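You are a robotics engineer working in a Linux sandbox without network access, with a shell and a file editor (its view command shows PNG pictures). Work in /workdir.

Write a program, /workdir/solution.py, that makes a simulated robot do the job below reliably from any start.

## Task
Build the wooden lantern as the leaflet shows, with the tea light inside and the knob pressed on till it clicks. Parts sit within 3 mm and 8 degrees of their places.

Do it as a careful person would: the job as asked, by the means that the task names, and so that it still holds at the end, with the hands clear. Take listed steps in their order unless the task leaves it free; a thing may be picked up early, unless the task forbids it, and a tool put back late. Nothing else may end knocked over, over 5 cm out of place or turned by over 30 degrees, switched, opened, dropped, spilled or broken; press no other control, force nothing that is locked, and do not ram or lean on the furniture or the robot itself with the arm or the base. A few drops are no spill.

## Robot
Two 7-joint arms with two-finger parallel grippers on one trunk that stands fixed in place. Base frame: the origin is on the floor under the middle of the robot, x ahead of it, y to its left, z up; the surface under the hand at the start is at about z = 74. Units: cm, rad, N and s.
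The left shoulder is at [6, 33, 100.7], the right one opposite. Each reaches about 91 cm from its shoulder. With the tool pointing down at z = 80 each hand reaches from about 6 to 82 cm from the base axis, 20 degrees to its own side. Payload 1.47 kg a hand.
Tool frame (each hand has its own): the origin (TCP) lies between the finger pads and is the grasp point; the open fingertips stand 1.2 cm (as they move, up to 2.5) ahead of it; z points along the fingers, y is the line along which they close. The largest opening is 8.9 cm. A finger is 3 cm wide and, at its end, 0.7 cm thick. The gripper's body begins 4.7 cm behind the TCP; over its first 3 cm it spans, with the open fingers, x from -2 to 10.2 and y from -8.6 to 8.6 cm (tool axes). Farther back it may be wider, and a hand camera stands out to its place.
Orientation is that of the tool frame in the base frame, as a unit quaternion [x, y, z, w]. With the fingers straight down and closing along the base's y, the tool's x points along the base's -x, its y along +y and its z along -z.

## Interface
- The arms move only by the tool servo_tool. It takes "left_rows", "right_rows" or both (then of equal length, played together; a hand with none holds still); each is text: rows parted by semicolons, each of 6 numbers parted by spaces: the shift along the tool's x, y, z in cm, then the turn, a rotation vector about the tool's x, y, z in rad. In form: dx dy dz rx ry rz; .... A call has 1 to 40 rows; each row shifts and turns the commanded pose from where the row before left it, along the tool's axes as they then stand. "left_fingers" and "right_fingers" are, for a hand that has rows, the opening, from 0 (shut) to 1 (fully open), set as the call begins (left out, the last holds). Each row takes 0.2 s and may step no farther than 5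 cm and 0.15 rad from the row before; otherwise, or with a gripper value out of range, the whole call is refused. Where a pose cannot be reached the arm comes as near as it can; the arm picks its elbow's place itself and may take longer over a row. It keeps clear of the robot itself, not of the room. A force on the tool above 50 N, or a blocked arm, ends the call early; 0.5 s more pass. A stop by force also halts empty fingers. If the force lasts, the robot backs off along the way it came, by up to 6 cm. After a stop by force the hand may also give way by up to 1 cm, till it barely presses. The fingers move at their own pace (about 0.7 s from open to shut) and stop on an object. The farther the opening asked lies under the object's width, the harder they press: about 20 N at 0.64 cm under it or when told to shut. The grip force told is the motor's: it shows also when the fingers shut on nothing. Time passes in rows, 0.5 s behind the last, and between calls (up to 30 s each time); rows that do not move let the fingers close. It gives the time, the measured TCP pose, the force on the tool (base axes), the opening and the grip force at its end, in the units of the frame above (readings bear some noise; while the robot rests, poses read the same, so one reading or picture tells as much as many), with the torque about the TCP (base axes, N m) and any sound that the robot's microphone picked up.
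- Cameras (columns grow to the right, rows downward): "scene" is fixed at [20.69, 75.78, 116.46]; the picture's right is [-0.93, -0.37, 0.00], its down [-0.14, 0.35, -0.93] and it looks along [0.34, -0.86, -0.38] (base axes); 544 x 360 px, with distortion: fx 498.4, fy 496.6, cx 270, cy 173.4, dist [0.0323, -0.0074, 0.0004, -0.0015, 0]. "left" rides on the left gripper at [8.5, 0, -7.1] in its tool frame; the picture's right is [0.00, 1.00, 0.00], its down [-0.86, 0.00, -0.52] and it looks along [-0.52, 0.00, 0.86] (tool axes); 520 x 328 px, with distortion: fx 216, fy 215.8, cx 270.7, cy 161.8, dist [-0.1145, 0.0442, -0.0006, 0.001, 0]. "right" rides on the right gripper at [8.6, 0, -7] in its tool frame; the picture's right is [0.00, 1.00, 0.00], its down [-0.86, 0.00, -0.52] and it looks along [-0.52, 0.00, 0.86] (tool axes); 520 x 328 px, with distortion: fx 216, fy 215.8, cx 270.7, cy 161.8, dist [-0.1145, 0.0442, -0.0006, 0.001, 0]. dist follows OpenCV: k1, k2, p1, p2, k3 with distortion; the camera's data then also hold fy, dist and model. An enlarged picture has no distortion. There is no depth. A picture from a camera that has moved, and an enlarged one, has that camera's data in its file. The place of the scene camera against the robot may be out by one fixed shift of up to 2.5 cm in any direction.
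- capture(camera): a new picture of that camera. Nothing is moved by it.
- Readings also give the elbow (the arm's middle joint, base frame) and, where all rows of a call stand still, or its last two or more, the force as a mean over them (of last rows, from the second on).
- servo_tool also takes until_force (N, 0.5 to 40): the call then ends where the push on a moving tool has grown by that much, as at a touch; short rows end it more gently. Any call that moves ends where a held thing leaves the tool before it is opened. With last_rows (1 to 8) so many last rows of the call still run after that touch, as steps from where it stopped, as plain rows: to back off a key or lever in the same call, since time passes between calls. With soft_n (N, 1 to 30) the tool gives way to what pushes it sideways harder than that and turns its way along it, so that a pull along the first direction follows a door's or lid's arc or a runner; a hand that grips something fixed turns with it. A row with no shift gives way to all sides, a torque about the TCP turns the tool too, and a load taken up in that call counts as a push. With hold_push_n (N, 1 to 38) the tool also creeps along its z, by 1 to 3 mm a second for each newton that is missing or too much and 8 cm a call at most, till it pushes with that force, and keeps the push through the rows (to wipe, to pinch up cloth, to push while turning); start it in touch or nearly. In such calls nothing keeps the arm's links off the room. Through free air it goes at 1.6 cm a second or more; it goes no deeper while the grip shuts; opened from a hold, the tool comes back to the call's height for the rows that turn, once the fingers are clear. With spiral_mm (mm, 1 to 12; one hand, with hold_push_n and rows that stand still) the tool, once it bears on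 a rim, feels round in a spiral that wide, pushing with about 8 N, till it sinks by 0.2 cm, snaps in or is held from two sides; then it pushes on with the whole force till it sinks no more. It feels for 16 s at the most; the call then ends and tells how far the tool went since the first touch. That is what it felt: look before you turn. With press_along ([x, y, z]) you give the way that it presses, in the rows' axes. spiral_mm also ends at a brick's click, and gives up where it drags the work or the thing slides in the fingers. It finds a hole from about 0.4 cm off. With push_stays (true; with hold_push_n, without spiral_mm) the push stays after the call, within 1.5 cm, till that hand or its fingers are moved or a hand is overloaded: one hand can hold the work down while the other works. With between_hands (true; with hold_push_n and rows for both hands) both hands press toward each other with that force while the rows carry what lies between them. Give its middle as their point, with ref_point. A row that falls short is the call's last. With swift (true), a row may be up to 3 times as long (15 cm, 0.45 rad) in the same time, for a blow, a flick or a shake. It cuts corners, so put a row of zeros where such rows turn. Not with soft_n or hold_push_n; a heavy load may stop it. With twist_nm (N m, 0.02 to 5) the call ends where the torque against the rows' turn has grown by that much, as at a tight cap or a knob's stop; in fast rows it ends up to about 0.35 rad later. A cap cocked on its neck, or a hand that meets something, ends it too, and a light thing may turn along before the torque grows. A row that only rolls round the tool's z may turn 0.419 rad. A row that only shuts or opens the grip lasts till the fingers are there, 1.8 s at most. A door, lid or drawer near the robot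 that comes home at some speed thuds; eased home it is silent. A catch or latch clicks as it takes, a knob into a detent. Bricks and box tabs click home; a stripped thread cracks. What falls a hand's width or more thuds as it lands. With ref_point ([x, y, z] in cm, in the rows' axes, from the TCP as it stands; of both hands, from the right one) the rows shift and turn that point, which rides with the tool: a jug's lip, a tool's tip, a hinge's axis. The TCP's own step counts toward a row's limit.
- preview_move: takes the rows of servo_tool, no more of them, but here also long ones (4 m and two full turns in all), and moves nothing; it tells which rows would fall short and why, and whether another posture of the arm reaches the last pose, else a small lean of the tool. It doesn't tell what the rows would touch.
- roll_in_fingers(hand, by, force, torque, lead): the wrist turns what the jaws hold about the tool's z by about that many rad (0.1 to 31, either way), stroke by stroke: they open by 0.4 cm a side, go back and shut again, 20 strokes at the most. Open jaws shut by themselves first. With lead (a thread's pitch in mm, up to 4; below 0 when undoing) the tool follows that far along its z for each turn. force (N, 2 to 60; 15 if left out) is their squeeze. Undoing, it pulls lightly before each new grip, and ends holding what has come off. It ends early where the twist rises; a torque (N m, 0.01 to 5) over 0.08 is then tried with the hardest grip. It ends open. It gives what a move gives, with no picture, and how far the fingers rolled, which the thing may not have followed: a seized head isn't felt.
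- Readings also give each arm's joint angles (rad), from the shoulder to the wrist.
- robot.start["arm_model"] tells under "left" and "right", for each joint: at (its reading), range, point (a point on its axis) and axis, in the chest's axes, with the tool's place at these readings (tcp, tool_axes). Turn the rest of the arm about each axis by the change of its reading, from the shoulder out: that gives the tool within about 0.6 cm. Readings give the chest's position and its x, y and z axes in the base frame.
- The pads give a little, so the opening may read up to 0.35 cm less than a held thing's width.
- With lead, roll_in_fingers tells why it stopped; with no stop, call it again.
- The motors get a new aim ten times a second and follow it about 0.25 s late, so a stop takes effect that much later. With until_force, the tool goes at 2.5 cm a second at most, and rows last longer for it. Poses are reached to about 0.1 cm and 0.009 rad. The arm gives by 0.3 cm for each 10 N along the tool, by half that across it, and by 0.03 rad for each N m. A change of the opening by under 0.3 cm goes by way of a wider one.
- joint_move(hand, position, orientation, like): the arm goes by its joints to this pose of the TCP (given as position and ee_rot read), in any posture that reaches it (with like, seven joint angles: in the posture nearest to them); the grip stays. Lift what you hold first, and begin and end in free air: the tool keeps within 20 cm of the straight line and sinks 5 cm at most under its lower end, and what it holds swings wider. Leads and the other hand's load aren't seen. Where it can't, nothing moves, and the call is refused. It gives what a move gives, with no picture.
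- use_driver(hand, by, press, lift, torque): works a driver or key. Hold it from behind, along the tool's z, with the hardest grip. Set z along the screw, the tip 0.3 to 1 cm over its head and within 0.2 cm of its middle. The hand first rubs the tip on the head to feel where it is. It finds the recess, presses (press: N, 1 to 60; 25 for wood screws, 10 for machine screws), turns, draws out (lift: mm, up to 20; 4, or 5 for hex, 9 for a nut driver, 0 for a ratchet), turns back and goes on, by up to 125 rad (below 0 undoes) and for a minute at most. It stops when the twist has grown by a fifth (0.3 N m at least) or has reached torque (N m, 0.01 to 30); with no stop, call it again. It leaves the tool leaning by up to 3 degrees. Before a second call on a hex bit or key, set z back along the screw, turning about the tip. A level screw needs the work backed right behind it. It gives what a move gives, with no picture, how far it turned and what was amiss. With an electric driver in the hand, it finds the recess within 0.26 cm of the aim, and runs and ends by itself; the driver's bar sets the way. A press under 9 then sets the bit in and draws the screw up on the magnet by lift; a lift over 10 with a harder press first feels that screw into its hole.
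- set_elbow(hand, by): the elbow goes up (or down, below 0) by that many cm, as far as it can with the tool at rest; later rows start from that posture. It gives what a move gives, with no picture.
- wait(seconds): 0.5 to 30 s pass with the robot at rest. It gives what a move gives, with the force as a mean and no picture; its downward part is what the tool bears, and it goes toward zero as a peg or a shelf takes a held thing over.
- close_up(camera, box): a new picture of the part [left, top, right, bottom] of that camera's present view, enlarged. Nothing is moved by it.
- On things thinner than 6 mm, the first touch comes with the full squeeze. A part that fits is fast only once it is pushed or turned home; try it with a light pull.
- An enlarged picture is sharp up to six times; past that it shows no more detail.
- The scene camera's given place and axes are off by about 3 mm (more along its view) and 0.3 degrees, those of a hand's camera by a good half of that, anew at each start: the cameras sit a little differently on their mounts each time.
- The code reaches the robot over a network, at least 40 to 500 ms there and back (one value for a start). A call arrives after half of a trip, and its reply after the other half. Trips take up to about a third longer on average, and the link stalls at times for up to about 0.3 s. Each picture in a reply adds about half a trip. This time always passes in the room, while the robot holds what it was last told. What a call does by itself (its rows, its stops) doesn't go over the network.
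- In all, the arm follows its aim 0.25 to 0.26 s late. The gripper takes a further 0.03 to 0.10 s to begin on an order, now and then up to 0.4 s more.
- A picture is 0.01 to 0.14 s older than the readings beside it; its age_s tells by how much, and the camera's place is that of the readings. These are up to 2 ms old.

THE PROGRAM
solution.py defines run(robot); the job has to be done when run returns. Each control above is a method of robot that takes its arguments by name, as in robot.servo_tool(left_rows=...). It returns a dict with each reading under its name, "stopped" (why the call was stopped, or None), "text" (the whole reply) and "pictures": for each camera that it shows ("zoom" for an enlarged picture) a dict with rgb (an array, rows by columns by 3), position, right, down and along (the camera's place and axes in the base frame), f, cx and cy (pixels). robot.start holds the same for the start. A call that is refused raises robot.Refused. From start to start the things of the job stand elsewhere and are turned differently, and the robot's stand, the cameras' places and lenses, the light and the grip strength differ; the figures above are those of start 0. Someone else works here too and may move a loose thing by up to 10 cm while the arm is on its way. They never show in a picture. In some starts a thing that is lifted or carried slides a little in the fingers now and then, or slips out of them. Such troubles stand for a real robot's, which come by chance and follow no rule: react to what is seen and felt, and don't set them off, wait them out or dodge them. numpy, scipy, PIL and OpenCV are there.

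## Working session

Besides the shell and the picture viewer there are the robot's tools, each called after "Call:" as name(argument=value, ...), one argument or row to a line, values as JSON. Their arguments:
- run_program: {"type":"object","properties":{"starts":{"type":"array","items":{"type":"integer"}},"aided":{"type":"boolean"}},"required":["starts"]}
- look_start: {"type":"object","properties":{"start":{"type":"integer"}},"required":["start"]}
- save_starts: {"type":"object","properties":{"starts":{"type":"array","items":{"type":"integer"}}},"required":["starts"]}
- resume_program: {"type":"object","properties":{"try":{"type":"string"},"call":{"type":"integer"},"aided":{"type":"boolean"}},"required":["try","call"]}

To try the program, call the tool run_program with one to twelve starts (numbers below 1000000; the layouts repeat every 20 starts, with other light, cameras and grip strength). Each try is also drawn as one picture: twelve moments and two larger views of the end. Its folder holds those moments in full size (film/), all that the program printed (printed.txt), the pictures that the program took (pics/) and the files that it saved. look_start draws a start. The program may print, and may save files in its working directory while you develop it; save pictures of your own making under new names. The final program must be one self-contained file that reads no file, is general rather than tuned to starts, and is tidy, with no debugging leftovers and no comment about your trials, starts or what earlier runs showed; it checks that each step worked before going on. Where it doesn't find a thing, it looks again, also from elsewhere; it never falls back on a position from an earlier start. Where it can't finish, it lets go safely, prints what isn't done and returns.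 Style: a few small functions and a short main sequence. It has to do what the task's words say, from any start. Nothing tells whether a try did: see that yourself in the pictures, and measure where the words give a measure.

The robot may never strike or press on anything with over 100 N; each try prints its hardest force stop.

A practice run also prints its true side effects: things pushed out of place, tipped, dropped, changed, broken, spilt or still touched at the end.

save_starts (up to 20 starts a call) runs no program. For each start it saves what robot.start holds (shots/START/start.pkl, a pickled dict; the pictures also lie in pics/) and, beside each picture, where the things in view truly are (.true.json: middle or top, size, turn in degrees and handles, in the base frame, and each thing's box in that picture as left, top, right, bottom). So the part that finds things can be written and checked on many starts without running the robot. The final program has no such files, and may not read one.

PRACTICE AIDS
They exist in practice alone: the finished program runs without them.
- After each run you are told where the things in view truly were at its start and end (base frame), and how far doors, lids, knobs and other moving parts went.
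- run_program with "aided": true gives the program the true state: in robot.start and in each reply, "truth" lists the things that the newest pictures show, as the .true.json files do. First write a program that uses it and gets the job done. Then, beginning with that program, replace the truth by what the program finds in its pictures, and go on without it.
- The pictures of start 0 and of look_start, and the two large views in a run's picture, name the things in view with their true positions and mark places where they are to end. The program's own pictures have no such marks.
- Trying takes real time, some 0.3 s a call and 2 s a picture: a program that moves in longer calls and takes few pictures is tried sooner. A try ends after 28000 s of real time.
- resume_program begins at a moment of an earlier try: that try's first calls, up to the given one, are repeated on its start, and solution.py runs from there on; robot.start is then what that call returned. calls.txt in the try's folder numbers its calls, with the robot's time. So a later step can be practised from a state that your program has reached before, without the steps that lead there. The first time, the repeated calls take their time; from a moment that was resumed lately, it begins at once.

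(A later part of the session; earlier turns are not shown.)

```bash
cd /workdir; cat src/1_geo.py src/2_vision.py
```

```text
"""Builds the wooden lantern: base, tea light, posts, panels, frame, roof, knob.

Every part has a model made of coloured convex solids. The models are fitted to the colour
edges in the hand cameras' pictures, and they serve to choose grasps that touch nothing else.
Poses are 4 x 4 matrices in the base frame, lengths are in cm.
"""
import collections
import functools
import itertools

import cv2
import numpy as np
from numpy.linalg import inv, norm
from scipy.ndimage import gaussian_filter1d, map_coordinates
from scipy.optimize import least_squares
from scipy.spatial import ConvexHull
from scipy.spatial.transform import Rotation

RANDOM = np.random.default_rng(0)


class Trouble(Exception):
    """A step did not work out."""


# ---------------------------------------------------------------- poses

def pose(shift=(0, 0, 0), turn=(0, 0, 0)):
    T = np.eye(4)
    T[:3, :3] = Rotation.from_rotvec(turn).as_matrix()
    T[:3, 3] = shift
    return T


def screw(T):
    """Shift and rotation vector of a pose."""
    return np.r_[T[:3, 3], Rotation.from_matrix(T[:3, :3]).as_rotvec()]


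def spin(degrees, axis=2):
    return pose(turn=np.radians(degrees) * np.eye(3)[axis])


def shifted(T, shift):
    return T + np.outer(np.append(shift, 0), (0, 0, 0, 1))


def raised(T, height):
    return shifted(T, (0, 0, height))


def apply(T, points):
    return np.asarray(points, float) @ T[:3, :3].T + T[:3, 3]


def pointing_down(at, yaw=0, lean=0):
    """Tool pose; with lean above 0 the fingers point away from the camera's side."""
    return pose(at) @ spin(yaw) @ spin(180 - lean, 1)


def heading(T):
    """Split a tool pose into its yaw and the tilt that is left."""
    x, y, z, w = Rotation.from_matrix((T @ spin(180, 1))[:3, :3]).as_quat()
    yaw = np.degrees(2 * np.arctan2(z, w))
    return yaw, screw(spin(-yaw) @ T @ spin(180, 1))[3:]


# ---------------------------------------------------------------- shapes

class Solid:
    """A convex body of one colour."""

    def __init__(self, colour, points, planes=None):
        self.colour, self.points = colour, np.array(points, float)
        if planes is None:
            planes = np.unique(ConvexHull(self.points).equations.round(5), axis=0)
        self.planes, self.low, self.high = planes, self.points.min(axis=0), self.points.max(axis=0)

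    def moved(self, T):
        normals = self.planes[:, :3] @ T[:3, :3].T
        return Solid(self.colour, apply(T, self.points), np.c_[normals, self.planes[:, 3] - normals @ T[:3, 3]])

    def distance(self, points):
        return (points @ self.planes[:, :3].T + self.planes[:, 3]).max(axis=-1)

    def hit(self, eye, rays, margin=0):
        """How far along each ray the body, grown by the margin, is met; infinite where it is missed."""
        slope = rays @ self.planes[:, :3].T + 1e-12
        reach = (margin - eye @ self.planes[:, :3].T - self.planes[:, 3]) / slope
        enter = np.where(slope < 0, reach, 0).max(axis=1)
        leave = np.where(slope > 0, reach, np.inf).min(axis=1)
        return np.where(enter < leave, enter, np.inf)


def box(colour, xs, ys, zs):
    return Solid(colour, list(itertools.product(xs, ys, zs)))


def square(colour, levels, at=(0, 0)):
    """Square body from (half width, height) pairs."""
    return Solid(colour, [(at[0] + i * r, at[1] + j * r, z) for r, z in levels for i, j in CORNERS])


def turned(colour, levels):
    """Round body from (radius, height) pairs."""
    angles = np.radians(np.arange(0, 360, 15))
    return Solid(colour, [(r * np.cos(a), r * np.sin(a), z) for r, z in levels for a in angles])


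CORNERS = [(1, 1), (1, -1), (-1, -1), (-1, 1)]
PITCH = 4.2
BASE_TOP, RECESS, POST, FRAME, TENON = 1.8, 0.6, 10.45, 1.2, 1.1
EAVE, BLOCK = 0.75, 5.2
HOLES = [(i * PITCH, j * PITCH) for i, j in CORNERS]

SHAPES = {
    'base': [square('blue', [(5.7, 0), (5.8, 0.12), (5.8, 1.72), (5.72, BASE_TOP)]),
             turned('wood', [(1.99, BASE_TOP), (1.99, BASE_TOP + 0.002)])]
    + [square('wood', [(0.52, BASE_TOP), (0.52, BASE_TOP + 0.002)], at) for at in HOLES],
    'tea light': [turned('white', [(1.82, 0), (1.9, 0.08), (1.9, 1.82), (1.82, 1.9)]),
                  turned('wood', [(0.3, 1.9), (0.48, 2.5), (0.06, 3.9)])],
    'post': [square('white', [(0.32, 0), (0.32, POST)], (0.58 * i, 0.58 * j)) for i, j in CORNERS]
    + [square('white', [(0.5, 0), (0.5, POST - 0.002)]),
       square('wood', [(0.35, -TENON), (0.5, 0.15 - TENON), (0.5, 0)]),
       square('wood', [(0.5, POST), (0.5, POST + TENON - 0.15), (0.35, POST + TENON)])],
    'panel': [Solid('pink', [(i * x, j * 0.2, z) for x, z in [(3.4, 0), (3.65, 0.25), (3.65, 10.35)]
                             for i, j in CORNERS])],
    'frame': [square('white', [(5.7, 0), (5.8, 0.12), (5.8, 1.12), (5.72, FRAME)]),
              square('wood', [(2.8, FRAME), (2.8, FRAME + 0.002)])]
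    + [square('wood', [(0.55, FRAME), (0.55, FRAME + 0.002)], at) for at in HOLES],
    'roof': [square('blue', [(5.3, EAVE), (5.3, 1.15), (1.65, 3.65)]),
             square('blue', [(1.5, 3.65), (1.5, BLOCK)]),
             square('wood', [(2.6, 0), (2.75, 0.15), (2.75, EAVE)]),
             turned('wood', [(0.4, BLOCK), (0.4, 6.05), (0.27, 6.2)])],
    'knob': [turned('red', [(0.9, 0.3), (1.24, 0.95), (1.24, 1.85), (0.95, 2.35), (0.35, 2.6)]),
             turned('red', [(0.9, 0), (0.9, 0.3)])],
}
HEART = [(0, 3.6), (1.9, 5.6), (2.15, 6.5), (1.8, 7.1), (1.1, 7.3)]
CUTOUTS = {'panel': Solid('', [(i * x, j, z) for x, z in HEART for i, j in CORNERS]),
           'frame': square('', [(2.8, -1), (2.8, 2)])}
COLOURS = {'blue': (-0.22, 0.33, 0.22), 'white': (0.02, -0.04, 0.16), 'pink': (0.46, 0.06, 0.22),
           'red': (1.15, 0.13, 0.42), 'wood': (0.22, -0.34, 0.19)}


class Part:
    def __init__(self, kind, where, shape=None):
        self.kind, self.pose, self.shape = kind, where, list(shape or SHAPES[kind])
        self.centre = (np.min([s.low for s in self.shape], 0) + np.max([s.high for s in self.shape], 0)) / 2

    def solids(self, where=None):
        return [s.moved(self.pose if where is None else where) for s in self.shape]

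    def points(self, where=None):
        return apply(self.pose if where is None else where, np.concatenate([s.points for s in self.shape]))

    def middle(self, where=None):
        return apply(self.pose if where is None else where, self.centre)

    def tipped(self, turn):
        """That turn, made about the part's middle."""
        return pose(self.centre) @ turn @ pose(-self.centre)


def fingertip(opening):
    """How far the fingertips stand ahead of the TCP; they swing on links of 5.5 cm."""
    return np.sqrt(5.5 ** 2 - (opening / 2 - 0.9) ** 2) - 3.0


def gripper(opening):
    """The hand in its tool frame: pads, fingers, links, body and camera."""
    tip, y = fingertip(opening), opening / 2
    finger = [box('dark', (-1.55, 1.55), (y, y + 0.72), (tip - 4.6, tip)),
              box('dark', (-1.0, 1.0), (y, y + 1.45), (tip - 4.6, tip - 0.8)),
              Solid('dark', [(x, b, z) for x in (-1.7, 1.7) for b, z in
                             [(y, tip - 3.9), (y + 1.9, tip - 3.9), (y + 4.2, -4.7), (y + 4.2, -8), (1, -8)]])]
    return (finger + [s.moved(spin(180)) for s in finger]
            + [box('dark', (-3.8, 3.8), (-5.2, 5.2), (-24, -7.7)), box('dark', (6.3, 10.4), (-2.5, 2.5), (-11, -4.7))])


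def skin(solids, spacing=0.4):
    """Points along the solids' edges and across their faces."""
    pairs = [pair for s in solids for pair in itertools.combinations(s.points, 2)]
    points = np.concatenate([np.linspace(a, b, int(norm(b - a) / 0.9) + 2) for a, b in pairs])
    return points[np.unique(np.round(points / spacing), axis=0, return_index=True)[1]]


@functools.cache
def hand_skin(opening):
    solids = gripper(opening)
    return np.r_[skin(solids[0:2] + solids[3:5]), skin([solids[2]] + solids[5:], 1.5)]


def within(obstacles, low, high):
    return [s for s in obstacles if (s.high > low).all() and (s.low < high).all()]


def distances(points, obstacles):
    """Distance from each point to the obstacles, up to 3 cm."""
    least = np.full(len(points), 3.0)
    for s in within(obstacles, points.min(axis=0) - 3, points.max(axis=0) + 3):
        near = ((points > s.low - 3) & (points < s.high + 3)).all(axis=1)
        least[near] = np.minimum(least[near], s.distance(points[near]))
    return least


def headroom(points, obstacles, margin):
    """How far the points have to rise to pass over the obstacles by the margin."""
    near = within(obstacles, points.min(axis=0) - margin, points.max(axis=0) + (margin, margin, 100))
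    return max([100 - s.hit(points + (0, 0, 100), np.array([0, 0, -1]), margin).min() for s in near] + [0])


# ---------------------------------------------------------------- seeing

class View:
    """One picture of a hand camera."""

    def __init__(self, arm, picture):
        self.arm, self.picture, self.rgb = arm, picture, picture['rgb'].astype(np.float32)
        self.given = np.eye(4)
        self.given[:3] = np.c_[picture['right'], picture['down'], picture['along'], picture['position']]
        self.f, self.fy = picture['f'], picture.get('fy', picture['f'])
        self.distortion = np.array(picture.get('dist', np.zeros(5)), float)
        self.hand = [s.moved(arm.pose) for s in gripper(arm.opening)[:6]]
        self.masks = {}

    @property
    def camera(self):
        return self.given @ self.arm.mount_error

    def project(self, points):
        x, y, z = np.moveaxis(apply(inv(self.camera), points), -1, 0)
        x, y = x / np.maximum(z, 0.5), y / np.maximum(z, 0.5)
        k1, k2, p1, p2, k3 = self.distortion
        r2 = np.minimum(x * x + y * y, 3.0)
        gain = 1 + r2 * (k1 + r2 * (k2 + r2 * k3))
        u = x * gain + 2 * p1 * x * y + p2 * (r2 + 2 * x * x)
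        v = y * gain + 2 * p2 * x * y + p1 * (r2 + 2 * y * y)
        return np.stack([self.f * u + self.picture['cx'], self.fy * v + self.picture['cy']], -1)

    def rays(self, pixels):
        lens = np.array([[self.f, 0, self.picture['cx']], [0, self.fy, self.picture['cy']], [0, 0, 1]])
        flat = cv2.undistortPoints(np.float32(pixels).reshape(-1, 1, 2), lens, self.distortion)[:, 0]
        rays = np.c_[flat, np.ones(len(flat))] @ self.camera[:3, :3].T
        return rays / norm(rays, axis=1, keepdims=True)

    def covers(self, pixels, margin=0):
        return ((pixels > margin) & (pixels < np.array(self.rgb.shape[1::-1]) - 1 - margin)).all(axis=-1)

    def mask(self, colour):
        """How much each pixel has that colour, from 0 to 1."""
        if colour not in self.masks:
            r, g, b = np.moveaxis(cv2.GaussianBlur(self.rgb, (0, 0), 0.7) + 2, -1, 0)
            red, blue, spread = COLOURS[colour]
            off = np.hypot(np.log(r / g) - red, np.log(b / g) - blue) / spread
            lit = np.clip((np.maximum(r, b) - (55 if colour == 'white' else 22)) / 15, 0, 1)
            self.masks[colour] = np.clip(2.5 - 2 * off, 0, 1) * lit
        return self.masks[colour]


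def sample(image, pixels):
    return map_coordinates(image, [pixels[..., 1], pixels[..., 0]], order=1, mode='nearest')


def outline(view, solids, others):
    """Points on the colour edges of the solids that the view should show.

    Gives the points, their outward normals in the picture and the colours inside and outside.
    """
    points, normals, owners = [], [], []
    for index, solid in enumerate(solids):
        pixels = view.project(solid.points)
        ring = cv2.convexHull(pixels.astype(np.float32), returnPoints=False)[:, 0]
        sides = pixels[np.roll(ring, -1)] - pixels[ring]
        lengths = norm(sides, axis=1) + 1e-9
        ends = np.cumsum(lengths)
        along = np.arange(1.5, ends[-1], np.clip(ends[-1] / 120, 3, 9))
        side = np.searchsorted(ends, along)
        share = ((ends[side] - along) / lengths[side])[:, None]
        points.append(solid.points[ring[side]] * share + solid.points[np.roll(ring, -1)[side]] * (1 - share))
        normals.append(sides[side, ::-1] * (1, -1) / lengths[side, None])
        owners.append(np.full(len(side), index))
    points, normals, owners = (np.concatenate(a) for a in (points, normals, owners))
    everything = solids + others + view.hand
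    eye, rays = view.camera[:3, 3], points - view.camera[:3, 3]
    pixel = normals @ view.camera[:3, :2].T * (rays @ view.camera[:3, 2])[:, None] / view.f
    colours = np.array([s.colour for s in everything] + [''])
    first = []
    for step in (-0.7, 1.0, 3.0):
        depths = [s.hit(eye, rays + step * pixel) for s in everything] + [np.full(len(rays), 1e6)]
        first.append(np.argmin(depths, axis=0))
    inner, outer, beyond = (colours[i] for i in first)
    keep = ((first[0] == owners) & (outer != inner) & (outer == beyond) & (outer != 'dark')
            & ((inner != 'wood') | (outer != '')) & view.covers(view.project(points), 4))
    return points[keep], normals[keep], inner[keep], outer[keep]


def find_edges(view, solids, others, span):
    """Search up to span cm across the expected edges. Gives points, normals, found pixels and hits."""
    points, normals, inner, outer = outline(view, solids, others)
    expected = view.project(points)
    if not len(points):
        return points, normals, expected, np.zeros(0, bool)
    limit = max(2.5, span * view.f / np.median(norm(points - view.camera[:3, 3], axis=1)))
    steps = np.arange(-limit - 3, limit + 3, 0.5)
    lines = expected[:, None] + normals[:, None] * steps[:, None]
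    profile = np.zeros(lines.shape[:2])
    for colour in (set(inner) | set(outer)) - {'', 'wood'}:
        profile += sample(view.mask(colour), lines) * (1.0 * (inner == colour) - (outer == colour))[:, None]
    drop = -gaussian_filter1d(profile, 2.5, axis=1, order=1) * 6.3
    best = (drop * (1 - 0.5 * (steps / limit) ** 2) * (abs(steps) <= limit)).argmax(axis=1)
    found = expected + normals * steps[best, None]
    across = np.arange(-2.5, 2.6, 0.5)
    for _ in range(2):
        lines = found[:, None] + normals[:, None] * across[:, None]
        shades = np.stack([sample(view.rgb[..., c], lines) for c in range(3)], -1)
        contrast = shades[:, :2].mean(axis=1) - shades[:, -2:].mean(axis=1)
        slope = np.maximum(-(np.diff(shades, axis=1) * contrast[:, None]).sum(axis=2), 1e-6) ** 2
        found = found + normals * (slope @ (across[1:] - 0.25) / slope.sum(axis=1))[:, None]
    return points, normals, found, (drop[np.arange(len(best)), best] > 0.35) & view.covers(found, 2)


def misfit(view, edges, change=np.eye(4)):
    """Pixels by which the found edges lie off the model after that change of its pose."""
    points, normals, found, hits = edges
    return ((view.project(apply(change, points[hits])) - found[hits]) * normals[hits]).sum(axis=1)


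def agreement(views, solids, others):
    """Share of the expected edge points that the pictures bear out; the worst picture counts for half."""
    edges = [find_edges(view, solids, others, 0.1) for view in views]
    good = np.array([(abs(misfit(view, e)) < 1.0 + view.f / 800).sum() for view, e in zip(views, edges)])
    expected = np.array([len(e[0]) for e in edges])
    overall = good.sum() / max(expected.sum(), 15)
    return (overall + (good / np.maximum(expected, 1)).min(where=expected >= 15, initial=overall)) / 2


def fit(views, part, guess, slack, others, axes=None, spans=(0.7, 0.3, 0.12)):
    """Fit a part's pose to the views. Gives the pose and its agreement with them.

    Slack is how far the guess may be off, along and about the axes (if none: level ones through the part).
    """
    axes, change = pose(part.middle(guess)) if axes is None else axes, np.zeros(6)

    def changed(x):
        return axes @ pose(x[:3], x[3:]) @ inv(axes) @ guess

    for span in spans:
        where = changed(change)
        edges = [find_edges(view, part.solids(where), others, span) for view in views]

        def residuals(x):
            moved = changed(x) @ inv(where)
            off = np.concatenate([misfit(view, e, moved) for view, e in zip(views, edges)]) / max(0.5, 4 * span)
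            return np.r_[np.sign(off) * np.sqrt(np.log1p(off ** 2)), 2 * x / slack]

        change = least_squares(residuals, change, x_scale=np.array(slack), max_nfev=15).x
    return changed(change), agreement(views, part.solids(changed(change)), others)


def calibrate(arm, views, base, others):
    """Find the error of the camera's mount, and the base's pose, from several views of the base."""
    x = np.zeros(12)
    for span in (1.2, 0.6, 0.25, 0.12, 0.1):
        where = base.pose @ pose(x[6:9], x[9:])
        arm.mount_error = pose(x[:3], x[3:6])
        edges = [find_edges(view, base.solids(where), others, span) for view in views]

        def residuals(x):
            arm.mount_error = pose(x[:3], x[3:6])
            moved = base.pose @ pose(x[6:9], x[9:]) @ inv(where)
            off = np.concatenate([misfit(view, e, moved) for view, e in zip(views, edges)]) / max(0.5, 6 * span)
            return np.r_[np.sign(off) * np.sqrt(np.log1p(off ** 2)), x[:3] / 0.1, x[3:6] / 0.001]

        x = least_squares(residuals, x, x_scale=np.tile([1, 1, 1, 0.03, 0.03, 0.03], 2), max_nfev=20).x
    arm.mount_error, where = pose(x[:3], x[3:6]), base.pose @ pose(x[6:9], x[9:])
    return where, agreement(views, base.solids(where), others)


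CELL = 0.2
GRID = np.stack(np.meshgrid(np.arange(10, 100, CELL), np.arange(-75, 65, CELL), indexing='ij'), -1)


def colour_map(views, colour, heights):
    """Top view: the share of the pictures that show the colour at each place and those heights."""
    total, count = 0, 0.3
    for view, height in itertools.product(views, heights):
        pixels = view.project(np.dstack([GRID, np.full(GRID.shape[:2], height)])).astype(np.float32)
        clear = cv2.erode((view.rgb.max(axis=2) > 52).astype(np.float32), np.ones((3, 3)))
        clear[int(0.9 * len(clear)):] = 0
        total += cv2.remap(view.mask(colour) * clear, pixels, None, cv2.INTER_LINEAR)
        count += cv2.remap(clear, pixels, None, cv2.INTER_LINEAR)
    return total / count


def cells(points):
    """Outline of the points in sixteenths of a map's cells."""
    return cv2.convexHull(np.int32(points[:, ::-1] / CELL * 16))


def footprint(solids):
    """Two averaging kernels: the solids' painted top view, and the rim around it."""
    half = int(max(abs(s.points[:, :2]).max() for s in solids) / CELL) + 8
    inside = np.zeros((2 * half + 1, 2 * half + 1), np.uint8)
    for s in sorted(solids, key=lambda s: s.points[:, 2].max()):
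        painted = s.colour != 'wood' or np.ptp(s.points[:, 2]) > 0.1
        cv2.fillConvexPoly(inside, cells(s.points[:, :2] + half * CELL), int(painted), shift=4)
    away = cv2.distanceTransform(1 - inside, cv2.DIST_L2, 5) * CELL
    rim = (away > 0.3) & (away < 1.3)
    return np.float32(inside / inside.sum()), np.float32(rim / rim.sum())


def spot(views, solids, heights, yaws, taken=()):
    """The likeliest place of an upright shape in the pictures, as a pose on the floor, or None."""
    own = colour_map(views, solids[0].colour, heights)
    rim_value = 0.4 * colour_map(views, 'wood', heights) - 0.6 * own
    scores = []
    for yaw in yaws:
        inside, rim = footprint([s.moved(spin(yaw)) for s in solids])
        scores.append(cv2.filter2D(own, -1, inside) + cv2.filter2D(rim_value, -1, rim))
    best = np.max(scores, axis=0)
    for solid in taken:
        best[cv2.fillConvexPoly(np.zeros(best.shape), cells(solid.points[:, :2] - GRID[0, 0]), 1, shift=4) > 0] = -1
    cell = np.unravel_index(best.argmax(), best.shape)
    return pose(np.r_[GRID[cell], 0]) @ spin(yaws[np.argmax(scores, axis=0)[cell]]) if best[cell] > 0.3 else None


class Clues:
    """What some pictures say about where a stray part may lie among the known things."""

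    def __init__(self, views, part, others):
        self.views, self.part, self.maps = views, part, []
        colour = part.shape[0].colour
        for view in views:
            rows, columns = view.rgb.shape[:2]
            rays, eye = view.rays(np.dstack(np.meshgrid(range(1, columns, 3), range(1, rows, 3)))), view.camera[:3, 3]
            depth = np.min([s.hit(eye, rays) for s in others + view.hand], axis=0).clip(0, 500)
            alike = np.min([s.hit(eye, rays, 0.25) if s.colour == colour else depth + 9 for s in others], axis=0)
            depth, explained = (cv2.resize(np.float32(a).reshape((rows + 1) // 3, -1), (columns, rows), interpolation=0)
                                for a in (depth, alike < depth + 0.5))
            self.maps.append((np.minimum(2 * view.mask(colour) - 1, 1 - explained), depth))

    def backing(self, points):
        """From -1 to 1: how far the pictures show the part's colour at the points; 0 where they are hidden."""
        total = 0
        for view, (colour, depth) in zip(self.views, self.maps):
            pixels = view.project(points)
            covered = view.covers(pixels)
            u, v = np.moveaxis(np.int32(pixels * covered[..., None] + 0.5), -1, 0)
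            total += colour[v, u] * covered * (norm(points - view.camera[:3, 3], axis=-1) < depth[v, u] + 0.4)
        return total / len(self.views)

    def probes(self, count):
        """Points in and around the part, weighted by whether they should show its colour."""
        painted = [s for s in self.part.shape if s.colour == self.part.shape[0].colour]
        corners = np.concatenate([s.points for s in painted])
        grown = np.minimum(np.ptp(corners, axis=0), 1.2)
        points = RANDOM.uniform(corners.min(axis=0) - grown, corners.max(axis=0) + grown, (30 * count, 3))
        away = distances(points, painted)
        inside, outside = points[away < 0][:2 * count], points[away > 0.4][:count]
        signs = np.sign(CUTOUTS[self.part.kind].distance(inside)) if self.part.kind in CUTOUTS else np.ones(len(inside))
        return np.r_[inside, outside], np.r_[signs / len(inside), np.full(count, -0.5 / count)]

    def rate(self, poses):
        points, weights = self.probes(400)
        return np.array([self.backing(apply(T, points)) @ weights for T in poses])

    def tumble(self, places):
        """Let copies of the part tumble from those places toward the poses that the pictures back best."""
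        points, weights = self.probes(35)
        places = places[np.argsort(-self.backing(places))[:240]]
        turns = Rotation.random(len(places), RANDOM).as_matrix()
        for scale in np.geomspace(1, 0.08, 16):
            sizes = scale * np.linspace(0, 1, 14)[:, None, None] * RANDOM.normal(size=(2, 14, len(places), 3))
            places = places + 2 * sizes[0]
            turns = Rotation.from_rotvec(0.7 * sizes[1].reshape(-1, 3)).as_matrix().reshape(14, -1, 3, 3) @ turns
            scores = self.backing((points - self.part.centre) @ turns.swapaxes(2, 3) + places[:, :, None]) @ weights
            kept = np.argsort(-scores.max(axis=0))[:int(0.85 * scores.shape[1])]
            places, turns = (a[scores.argmax(axis=0)[kept], kept] for a in (places, turns))
        return [pose(at, Rotation.from_matrix(R).as_rotvec()) @ pose(-self.part.centre) for at, R in zip(places, turns)]
```

```bash
cd /workdir; cat src/3_arm.py src/4_bench.py
```

```text
# ---------------------------------------------------------------- moving

OPEN, UPPER_ARM, FOREARM = 8.9, 29.8, 35.1
CAMERA = pose((8.5, 0, -7.1)) @ spin(-31.2, 1) @ spin(90)
WRIST_BALL = 6.5 * Rotation.create_group('I').apply((0, 0.6, 0.8))
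Posture = collections.namedtuple('Posture', 'wrist length bearing twist bend roll')


class Arm:
    """One arm with its hand and camera.

    It keeps track of the commanded pose (aim), of the part in its fingers (load) and of that part's pose there (held).
    """

    def __init__(self, robot, side):
        self.robot, self.side, self.reading = robot, side, robot.start
        self.sign = 1 if side == 'left' else -1
        self.shoulder = np.add(robot.start['chest position'], robot.start['arm_model'][side]['point'][1])
        self.aim, self.mount_error, self.heard = self.pose, np.eye(4), ''
        self.load, self.held, self.width = None, None, None

    def read(self, name):
        return np.array(self.reading[f'{self.side}_{name}'])

    @property
    def pose(self):
        return pose(self.read('position'), Rotation.from_quat(self.read('ee_rot')).as_rotvec())

    @property
    def opening(self):
        return float(self.read('gripper_width'))

    def posture(self, T):
        """The wrist's place and the joints' rough angles (degrees) for a tool pose, with the elbow up."""
        fingers, neck = T[:3, 2], T[:3, 3] - 24.7 * T[:3, 2] - self.shoulder
        wrist = neck
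        for _ in range(3):
            length, bearing = norm(wrist), np.arctan2(wrist[1], wrist[0])
            fold = np.arccos(min((FOREARM ** 2 + length ** 2 - UPPER_ARM ** 2) / (2 * FOREARM * length), 1))
            pitch = np.arcsin(wrist[2] / length) - fold - 0.22
            c, s, cp, sp = np.cos(bearing), np.sin(bearing), np.cos(pitch), np.sin(pitch)
            ahead, aside, up = np.array([(c * cp, s * cp, sp), (-s, c, 0), (-c * sp, -s * sp, cp)])
            twist = np.arctan(-(fingers @ aside) * (fingers @ up) / ((fingers @ up) ** 2 + 0.05))
            x, y = (np.cos(twist) * aside + np.sin(twist) * up) @ T[:3, :2]
            roll = np.arctan2(x, -y)
            wrist = neck - 7.6 * T[:3, :2] @ (np.cos(roll), np.sin(roll))
        bend = np.arctan2(np.copysign(np.hypot(fingers @ up, fingers @ aside), -fingers @ up), fingers @ ahead)
        twist = np.arctan2(abs(fingers @ aside), abs(fingers @ up) + 0.3)
        return Posture(wrist + self.shoulder, norm(wrist), *np.degrees((bearing, twist, bend, roll)))

    def strain(self, T):
        """Cost of a pose: 0 where it is easy, above 10 where the arm can hardly take it."""
        p = self.posture(T)
        excess = (p.length - 61.5, 24 - p.length, -self.sign * p.bearing - 50, p.twist - 40, -70 - p.bend, abs(p.roll) - 138)
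        return np.maximum(excess, 0) ** 2 @ (2, 0.33, 0.2, 0.04, 0.05, 0.025)

    def within_reach(self, T):
        inward = np.r_[self.shoulder[:2] - T[:2, 3], 0]
        for _ in range(60):
            if self.posture(T).length < 63.8:
                break
            T = shifted(T, 0.5 * inward / norm(inward))
        return T

    def body(self, T, opening=OPEN):
        """Points on the hand and the wrist at a tool pose."""
        return np.r_[apply(T, hand_skin(opening)), self.posture(T).wrist + WRIST_BALL]

    def winding(self, T):
        """Yaw of the tool, counted so that turning between two poses never passes the last joint's end stop."""
        p = self.posture(T)
        middle = 180 + p.bearing + (self.sign * np.degrees(self.read('joint angles')[6]) if T is self.aim else p.roll)
        return middle + (heading(T)[0] - middle + 180) % 360 - 180

    def call(self, control, **arguments):
        """Make a call that moves the arm. Tells why it was stopped, and notices when the load is lost."""
        self.reading = control(**arguments)
        self.heard += str(self.reading.get('heard') or '')
        if self.load:
            self.load.pose = self.pose @ self.held
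            if self.opening < max(0.4 * self.width, self.width - 1):
                kind, self.load, self.aim = self.load.kind, None, self.pose
                raise Trouble(f'the {kind} slipped out of the fingers')
        return self.reading['stopped']

    def play(self, poses, opening=None, **options):
        """Pass through the poses, one row each. Tells whether the move was stopped."""
        for start in range(0, len(poses), 40):
            chain = [self.aim] + poses[start:start + 40]
            rows = [screw(inv(a) @ b) for a, b in zip(chain, chain[1:])]
            options[self.side + '_rows'] = ';'.join(' '.join(f'{v:.5f}' for v in row) for row in rows)
            if opening is not None:
                options[self.side + '_fingers'] = opening / OPEN
            stopped, self.aim = self.call(self.robot.servo_tool, **options), chain[-1]
            if stopped:
                line = [a @ pose(k * r[:3], k * r[3:]) for a, r in zip(chain, rows) for k in np.linspace(0, 1, 9)]
                nearest = min(line, key=lambda T: norm(T[:3, 3] - self.pose[:3, 3]))
                self.aim = nearest if "row's line" in stopped else self.pose
                return True
        return False

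    def line(self, goal, step, start=None):
        """Poses on the straight way to the goal."""
        start = self.aim if start is None else start
        way = screw(inv(start) @ goal)
        count = int(max(norm(way[:3]) / step, norm(way[3:]) / 0.13)) + 1
        return [start @ pose(way[:3] * k, way[3:] * k) for k in np.arange(1, count + 1) / count]

    def move(self, goal, step=3.0, opening=None, **options):
        return self.play(self.line(goal, step), opening, **options)

    def grip(self, opening):
        self.play([self.aim], opening)

    def trim(self, share):
        """In free air, draw the believed aim toward the measured pose."""
        off = share * screw(inv(self.aim) @ self.pose)
        self.aim = self.aim @ pose(off[:3], off[3:])

    def glide(self, poses, opening=None):
        """Move through free air."""
        if self.play(poses, opening):
            raise Trouble(f'the {self.side} arm was stopped on its way: ' + self.reading['stopped'])

    def lags(self):
        off = screw(inv(self.aim) @ self.pose)
        return norm(off[:3]) > 0.9 or norm(off[3:]) > 0.05

    def swing(self, goal):
        """Go to a pose high above the bench by the joints, and end with the elbow up."""
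        p = self.posture(goal)
        like = np.radians([-self.sign * p.bearing, 0, 0, 100, 0, p.bend, self.sign * p.roll])
        try:
            stopped = self.call(self.robot.joint_move, hand=self.side, position=goal[:3, 3].tolist(),
                                orientation=Rotation.from_matrix(goal[:3, :3]).as_quat().tolist(), like=like.tolist())
        except self.robot.Refused:
            return False
        self.aim = self.pose
        return not stopped

    def rise(self, level):
        if self.aim[2, 3] < level:
            self.glide(self.line(self.within_reach(raised(self.aim, level - self.aim[2, 3])), 3.0))

    def route(self, goal, obstacles):
        """Waypoints from above the aim to above the goal, just high enough for the hand and its load."""
        ends = np.array([np.r_[T[:3, 3], self.winding(T), heading(T)[1]] for T in (self.aim, goal)])
        count = int(abs((ends[1] - ends[0]) / (3, 3, 3, 7, 0.1, 0.1, 0.1)).max()) + 2
        way = [pose(x[:3]) @ spin(x[3]) @ pose(turn=x[4:]) @ spin(180, 1) for x in np.linspace(*ends, count)]
        load = skin(self.load.solids(self.held), 1.0) if self.load else np.zeros((0, 3))
        heights = [T[2, 3] + headroom(np.r_[self.body(T), apply(T, load)], obstacles, 2.5 if self.load else 3.5)
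                   for T in map(self.within_reach, way)]
        return [self.within_reach(raised(T, min(max(heights[:i + 2]), max(heights[max(i - 1, 0):])) - T[2, 3]))
                for i, T in enumerate(way)]

    def travel(self, goal, obstacles, opening=None):
        """Rise, cross over the obstacles while turning, and come down on the goal."""
        poses, pace = [self.aim], 2.5 if self.load else 4.5
        for waypoint in self.route(goal, obstacles):
            poses += self.line(waypoint, pace, poses[-1])
        self.glide(poses[1:], opening)
        if abs(self.read('joint angles')[2]) > 0.9 or self.lags():
            self.rise(118 if self.load else 106)
            self.swing(self.aim)
            self.glide(self.line(poses[-1], 3.0))
        if norm(goal - self.aim) > 0.01 and not self.lags():
            self.glide(self.line(goal, 2.5))
        if self.lags():
            self.aim = self.pose
            raise Trouble(f'the {self.side} arm does not get to where it should')
        self.trim(0.3)

    def settle(self, goal, point, tolerance):
        """Nudge the tool until a point that rides on it is at its place for the goal, or until it touches."""
        for attempt in range(10):
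            nudge = 0.03 * (attempt > 0) * np.array([np.cos(2.4 * attempt), np.sin(2.4 * attempt), 0])
            if self.move(shifted(goal, nudge), 0.4, until_force=6):
                return
            self.trim(0.3)
            if (abs(apply(self.pose, point) - apply(goal, point)) < tolerance).all():
                return

    def view(self, points=None):
        """A picture; where points are given, one enlarged to just hold them."""
        if points is None:
            return View(self, self.robot.capture(camera=self.side)['pictures'][self.side])
        whole = View(self, self.robot.start['pictures'][self.side])
        whole.given = self.pose @ CAMERA
        pixels, size = whole.project(points), np.array(whole.rgb.shape[1::-1])
        low, high = np.clip([pixels.min(axis=0) - 10, pixels.max(axis=0) + 10], 0, size)
        half = size / 2 * np.clip(((high - low) / size).max(), 1 / 6, 1)
        middle = np.clip((low + high) / 2, half, size - half)
        frame = [int(v) for v in np.r_[middle - half, middle + half]]
        return View(self, self.robot.close_up(camera=self.side, box=frame)['pictures']['zoom'])


def looking_at(point, distance, yaw, tilt, aside=0):
    """Tool pose whose camera sees the point from that far, tilted from the vertical and turned aside."""
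    tool = pointing_down((0, 0, 0), yaw, tilt - 31.2)
    sight = apply(tool @ CAMERA @ spin(aside, 1), (0, 0, distance))
    return pose(np.asarray(point) - sight) @ tool


def look(arm, point, distance, obstacles, yaw, tilt, aside=0):
    """Bring the open hand to a clear, easy pose near the wished one, from which it sees the point."""
    choices = []
    for turn, lean, back in itertools.product(range(-180, 180, 20), (0, 12, -12, 24, -24, -40, -55), (0, 5, 10)):
        T = looking_at(point, distance + back, yaw + turn, tilt + lean, aside)
        choices.append((abs(turn) / 25 + abs(lean) / 8 + back / 3 + 2 * arm.strain(T), T))
    best, lowest = None, np.inf
    for cost, T in sorted(choices, key=lambda choice: choice[0]):
        if cost < lowest:
            cost += 10 * (3 - distances(arm.body(T), obstacles).min())
            best, lowest = (T, cost) if cost < lowest else (best, lowest)
    arm.travel(best, obstacles, OPEN)


def park(arm, obstacles):
    rest = pointing_down((34, 40 * arm.sign, 110), 150 * arm.sign)
    if norm(arm.aim[:3, 3] - rest[:3, 3]) > 2:
        arm.rise(105)
        if not arm.swing(rest):
            arm.travel(rest, obstacles)


# ---------------------------------------------------------------- finding things

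TABLE, BOARD, RACK = 74.0, 0.9, 1.2
SURVEY = {'right': [(60, -38), (45, -12)], 'left': [(65, 2), (48, 27)]}
MAP_LEVELS = {'base': [1.8], 'roof': [1.2], 'frame': [1.0], 'tea light': [1.4], 'knob': [1.0],
              'post': [3.0, 6.0, 9.0, 11.3], 'panel': [10.2]}
RACKED = {'post': [pose((x, 0, RACK)) for x in (-7.5, -2.5, 2.5, 7.5)],
          'panel': [pose((x, 0, 0)) @ spin(90) for x in (-6, -2, 2, 6)]}
RACKS = {'post': box('wood', (-9.5, 9.5), (-1.8, 1.8), (0, RACK)),
         'panel': box('wood', (-7.6, 7.6), (-4.9, 4.9), (0, RACK))}
LEAFLET = Solid('white', [(x, y, z) for y in (-22.5, 22.5) for x, z in ((-1.5, 0), (12, 27), (19, 0))])
ROUGH = (0.8, 0.8, 0.5, 0.15, 0.15, 0.15)
FLAT = (0.3, 0.3, 0.03, 0.002, 0.002, 0.04)
WIDE = (1.2, 0.6, 0.3, 0.12)
LOOKALIKES = {'post': [spin(30), spin(60)], 'panel': [spin(180, 1)], 'frame': [spin(180, 1)], 'tea light': [spin(180, 1)],
              'knob': [spin(180, 1)] + [spin(a) @ spin(b, 1) for a in range(0, 360, 60) for b in (45, 90, 135)]}


class Bench:
    """The two arms, and what is known of the things before them."""

    def __init__(self, robot):
        self.arms = [Arm(robot, 'right'), Arm(robot, 'left')]
        self.fixtures = [box('', (15, 120), (-80, 80), (TABLE - 9, TABLE))]
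        self.arm, self.parts, self.lantern, self.board = self.arms[0], [], None, None

    def around(self, *but):
        return self.fixtures + [s for part in self.parts if part not in but for s in part.solids()]

    def use(self, arm):
        """Get the other arm out of this one's way."""
        park(self.arms[1 - self.arms.index(arm)], self.around())
        self.arm = arm
        return arm

    def arm_for(self, point):
        """Choose the arm that is to look at a place."""
        def bother(arm):
            x, y, _ = point - arm.shoulder
            across = -arm.sign * np.degrees(np.arctan2(y, x))
            return max(abs(np.hypot(x, y) - 43) - 13, 0) + max(across - 40, 0) / 2 + 4 * (arm is not self.arm)

        return self.use(min(self.arms, key=bother))

    def survey(self):
        views = []
        for arm in self.arms:
            for x, y in SURVEY[self.use(arm).side]:
                arm.travel(looking_at((x, y, TABLE), 43, 180, 8), self.around(), OPEN)
                views.append(arm.view())
        return views


def find_first(views, name, shape, yaws, taken=()):
    """The likeliest pose of an upright shape on the board."""
    where = spot(views, shape, TABLE + BOARD + np.array(MAP_LEVELS[name]), yaws, taken)
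    if where is None:
        raise Trouble(f'no {name} is to be seen')
    return raised(where, TABLE + BOARD)


def find_rack(bench, views, kind):
    """Enter a rack and its four parts. Gives the rack's pose."""
    shape = [s.moved(T) for T in RACKED[kind] for s in SHAPES[kind]]
    rack = Part('rack', find_first(views, kind, shape, range(-45, 50, 5)), shape + [RACKS[kind]])
    where = fit(views, rack, rack.pose, FLAT, [])[0]
    bench.parts += [Part(kind, where @ T) for T in RACKED[kind]]
    bench.fixtures.append(RACKS[kind].moved(where))
    return where


def map_bench(bench):
    """Take a survey, and enter all parts, the board and the leaflet roughly."""
    views, bench.parts, bench.fixtures = bench.survey(), [], bench.fixtures[:1]
    find_rack(bench, views, 'panel')
    bench.board = find_rack(bench, views, 'post') @ pose((-4, -29.5, 0))
    bench.fixtures.append(box('', (-15, 15), (-36, 36), (-BOARD, 0)).moved(bench.board))
    foot = spot(views, [box('white', (-1, 1), (-21, 21), (0, 1))], [TABLE + 1], range(-25, 30, 5))
    if foot is not None:
        bench.fixtures.append(LEAFLET.moved(raised(foot, TABLE)))
    for kind in ('base', 'roof', 'frame', 'tea light', 'knob'):
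        yaws = range(0, 5 if kind in ('tea light', 'knob') else 90, 5)
        bench.parts.append(Part(kind, find_first(views, kind, SHAPES[kind], yaws, bench.around()[len(bench.fixtures):])))
    bench.lantern = next(part for part in bench.parts if part.kind == 'base')


def calibrate_on_base(bench, arm):
    base, views = bench.lantern, []
    for yaw, tilt, aside in ((90, 40, 0), (130, 5, 28), (180, 40, 0), (230, 5, -28), (270, 35, 0), (180, 0, 0)):
        look(arm, apply(base.pose, (0, 0, BASE_TOP)), 25, bench.around(), yaw * arm.sign, tilt, aside)
        views.append(arm.view(base.points()))
    where, score = calibrate(arm, views, base, bench.around(base))
    if score < 0.55:
        arm.mount_error = np.eye(4)
        raise Trouble('the base was not where the survey showed it')
    base.pose = where


def prepare(bench):
    """Learn where things lie, and how the cameras sit on the hands."""
    map_bench(bench)
    for arm in reversed(bench.arms):
        calibrate_on_base(bench, bench.use(arm))


def framing(part, margin=1.0):
    """Points that a picture of the part should hold."""
    points = part.points()
    return list(itertools.product(*zip(points.min(axis=0) - margin, points.max(axis=0) + margin)))


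def lookalikes(part, where):
    """The pose, and others in which the part has nearly the same outline."""
    return [where] + [where @ part.tipped(turn) for turn in LOOKALIKES.get(part.kind, [])]


def levelled(bench, part, where):
    """The pose made exact, if the part lies about flat on the table or the board."""
    if part.kind in ('tea light', 'knob'):
        where = where @ spin(np.degrees(np.arctan2(where[2, 1], where[2, 0])))
    axis = where[:3, abs(where[2, :3]).argmax()]
    lean = np.cross(axis * np.sign(axis[2]), (0, 0, 1))
    flat = where @ part.tipped(pose(turn=lean @ where[:3, :3]))
    sunk = headroom(part.points(raised(flat, -1)), bench.fixtures, 0) - 1
    return raised(flat, sunk) if norm(lean) * np.ptp(part.points(), axis=0).max() < 0.4 and abs(sunk) < 0.2 else where


def examine(bench, part):
    """Fit the part's pose to two close pictures. Tells whether the part is there."""
    views, point = [], np.append(part.middle()[:2], (part.middle()[2] + part.points()[:, 2].max()) / 2)
    arm, others = bench.arm_for(point), bench.around(part)
    for yaw, tilt in ((90 * arm.sign, 35), (180, 15)):
        look(arm, point, 22, bench.around(), yaw, tilt)
        views.append(arm.view(framing(part)))
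    guesses = lookalikes(part, part.pose) if part.kind == 'knob' else [part.pose]
    where, score = max((fit(views, part, T, ROUGH, others, spans=WIDE) for T in guesses), key=lambda f: f[1])
    if score < 0.6:
        return False
    part.pose = levelled(bench, part, where)
    if part is not bench.lantern and norm((part.middle() - bench.lantern.middle())[:2]) < 6:
        where, score = fit(views, bench.lantern, bench.lantern.pose, FLAT, bench.around(bench.lantern))
        if score > 0.6:
            bench.lantern.pose = where
    return True


def identify(views, part, others, near):
    """The pose, in any attitude, that best explains what the pictures show of the part near a place."""
    clues, guesses = Clues(views, part, others), []
    for T in clues.tumble(RANDOM.uniform((-17, -17, TABLE), (17, 17, TABLE + 20), (150000, 3)) + np.append(near[:2], 0)):
        if all(norm(part.middle(T) - part.middle(other)) > 1.5 for other in guesses):
            guesses.append(T)
    fits = [fit(views, part, T, ROUGH, others) for guess in guesses[:3] for T in lookalikes(part, guess)]
    poses, scores = zip(*fits)
    merits = np.add(scores, 2 * clues.rate(poses))
    return poses[merits.argmax()], scores[merits.argmax()]


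def search(bench, part, near):
    """Look for the part from all around a place. Tells whether it was found."""
    arm, others, views = bench.arm_for(near), bench.around(part), []
    for yaw, tilt in ((70, 35), (140, 20), (220, 20), (290, 35)):
        look(arm, (*near[:2], TABLE + 3), 32, others, yaw * arm.sign, tilt)
        views.append(arm.view())
    where, score = identify(views, part, others, near)
    if score > 0.4:
        part.pose = where
    return score > 0.4 and examine(bench, part)


def stray_places(bench, part):
    """Places on the whole bench that show the part's colour with no known thing to account for it."""
    clues, grid, places = Clues(bench.survey(), part, bench.around(part)), GRID[::2, ::2], []
    layers = [clues.backing(np.dstack([grid, np.full(grid.shape[:2], TABLE + z)])) for z in (0.3, 1.2, 2.5, 5)]
    strength = cv2.GaussianBlur(np.max(layers, axis=0), (0, 0), 1.2)
    for _ in range(4):
        nearness = strength - norm(grid - part.middle()[:2], axis=2) / 100
        cell = np.unravel_index(np.where(strength > 0.2, nearness, -9).argmax(), strength.shape)
        if strength[cell] > 0.2:
            places.append(np.append(grid[cell], TABLE))
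            strength[norm(grid - grid[cell], axis=2) < 12] = 0
    return places


def locate(bench, part):
    """Measure where the part is; if it is not where it should be, search near there and then everywhere."""
    last = part.pose
    if examine(bench, part) or search(bench, part, part.middle()):
        return
    part.pose = last
    if not any(search(bench, part, place) for place in stray_places(bench, part)):
        part.pose = last
        raise Trouble(f'the {part.kind} is not to be found')
```

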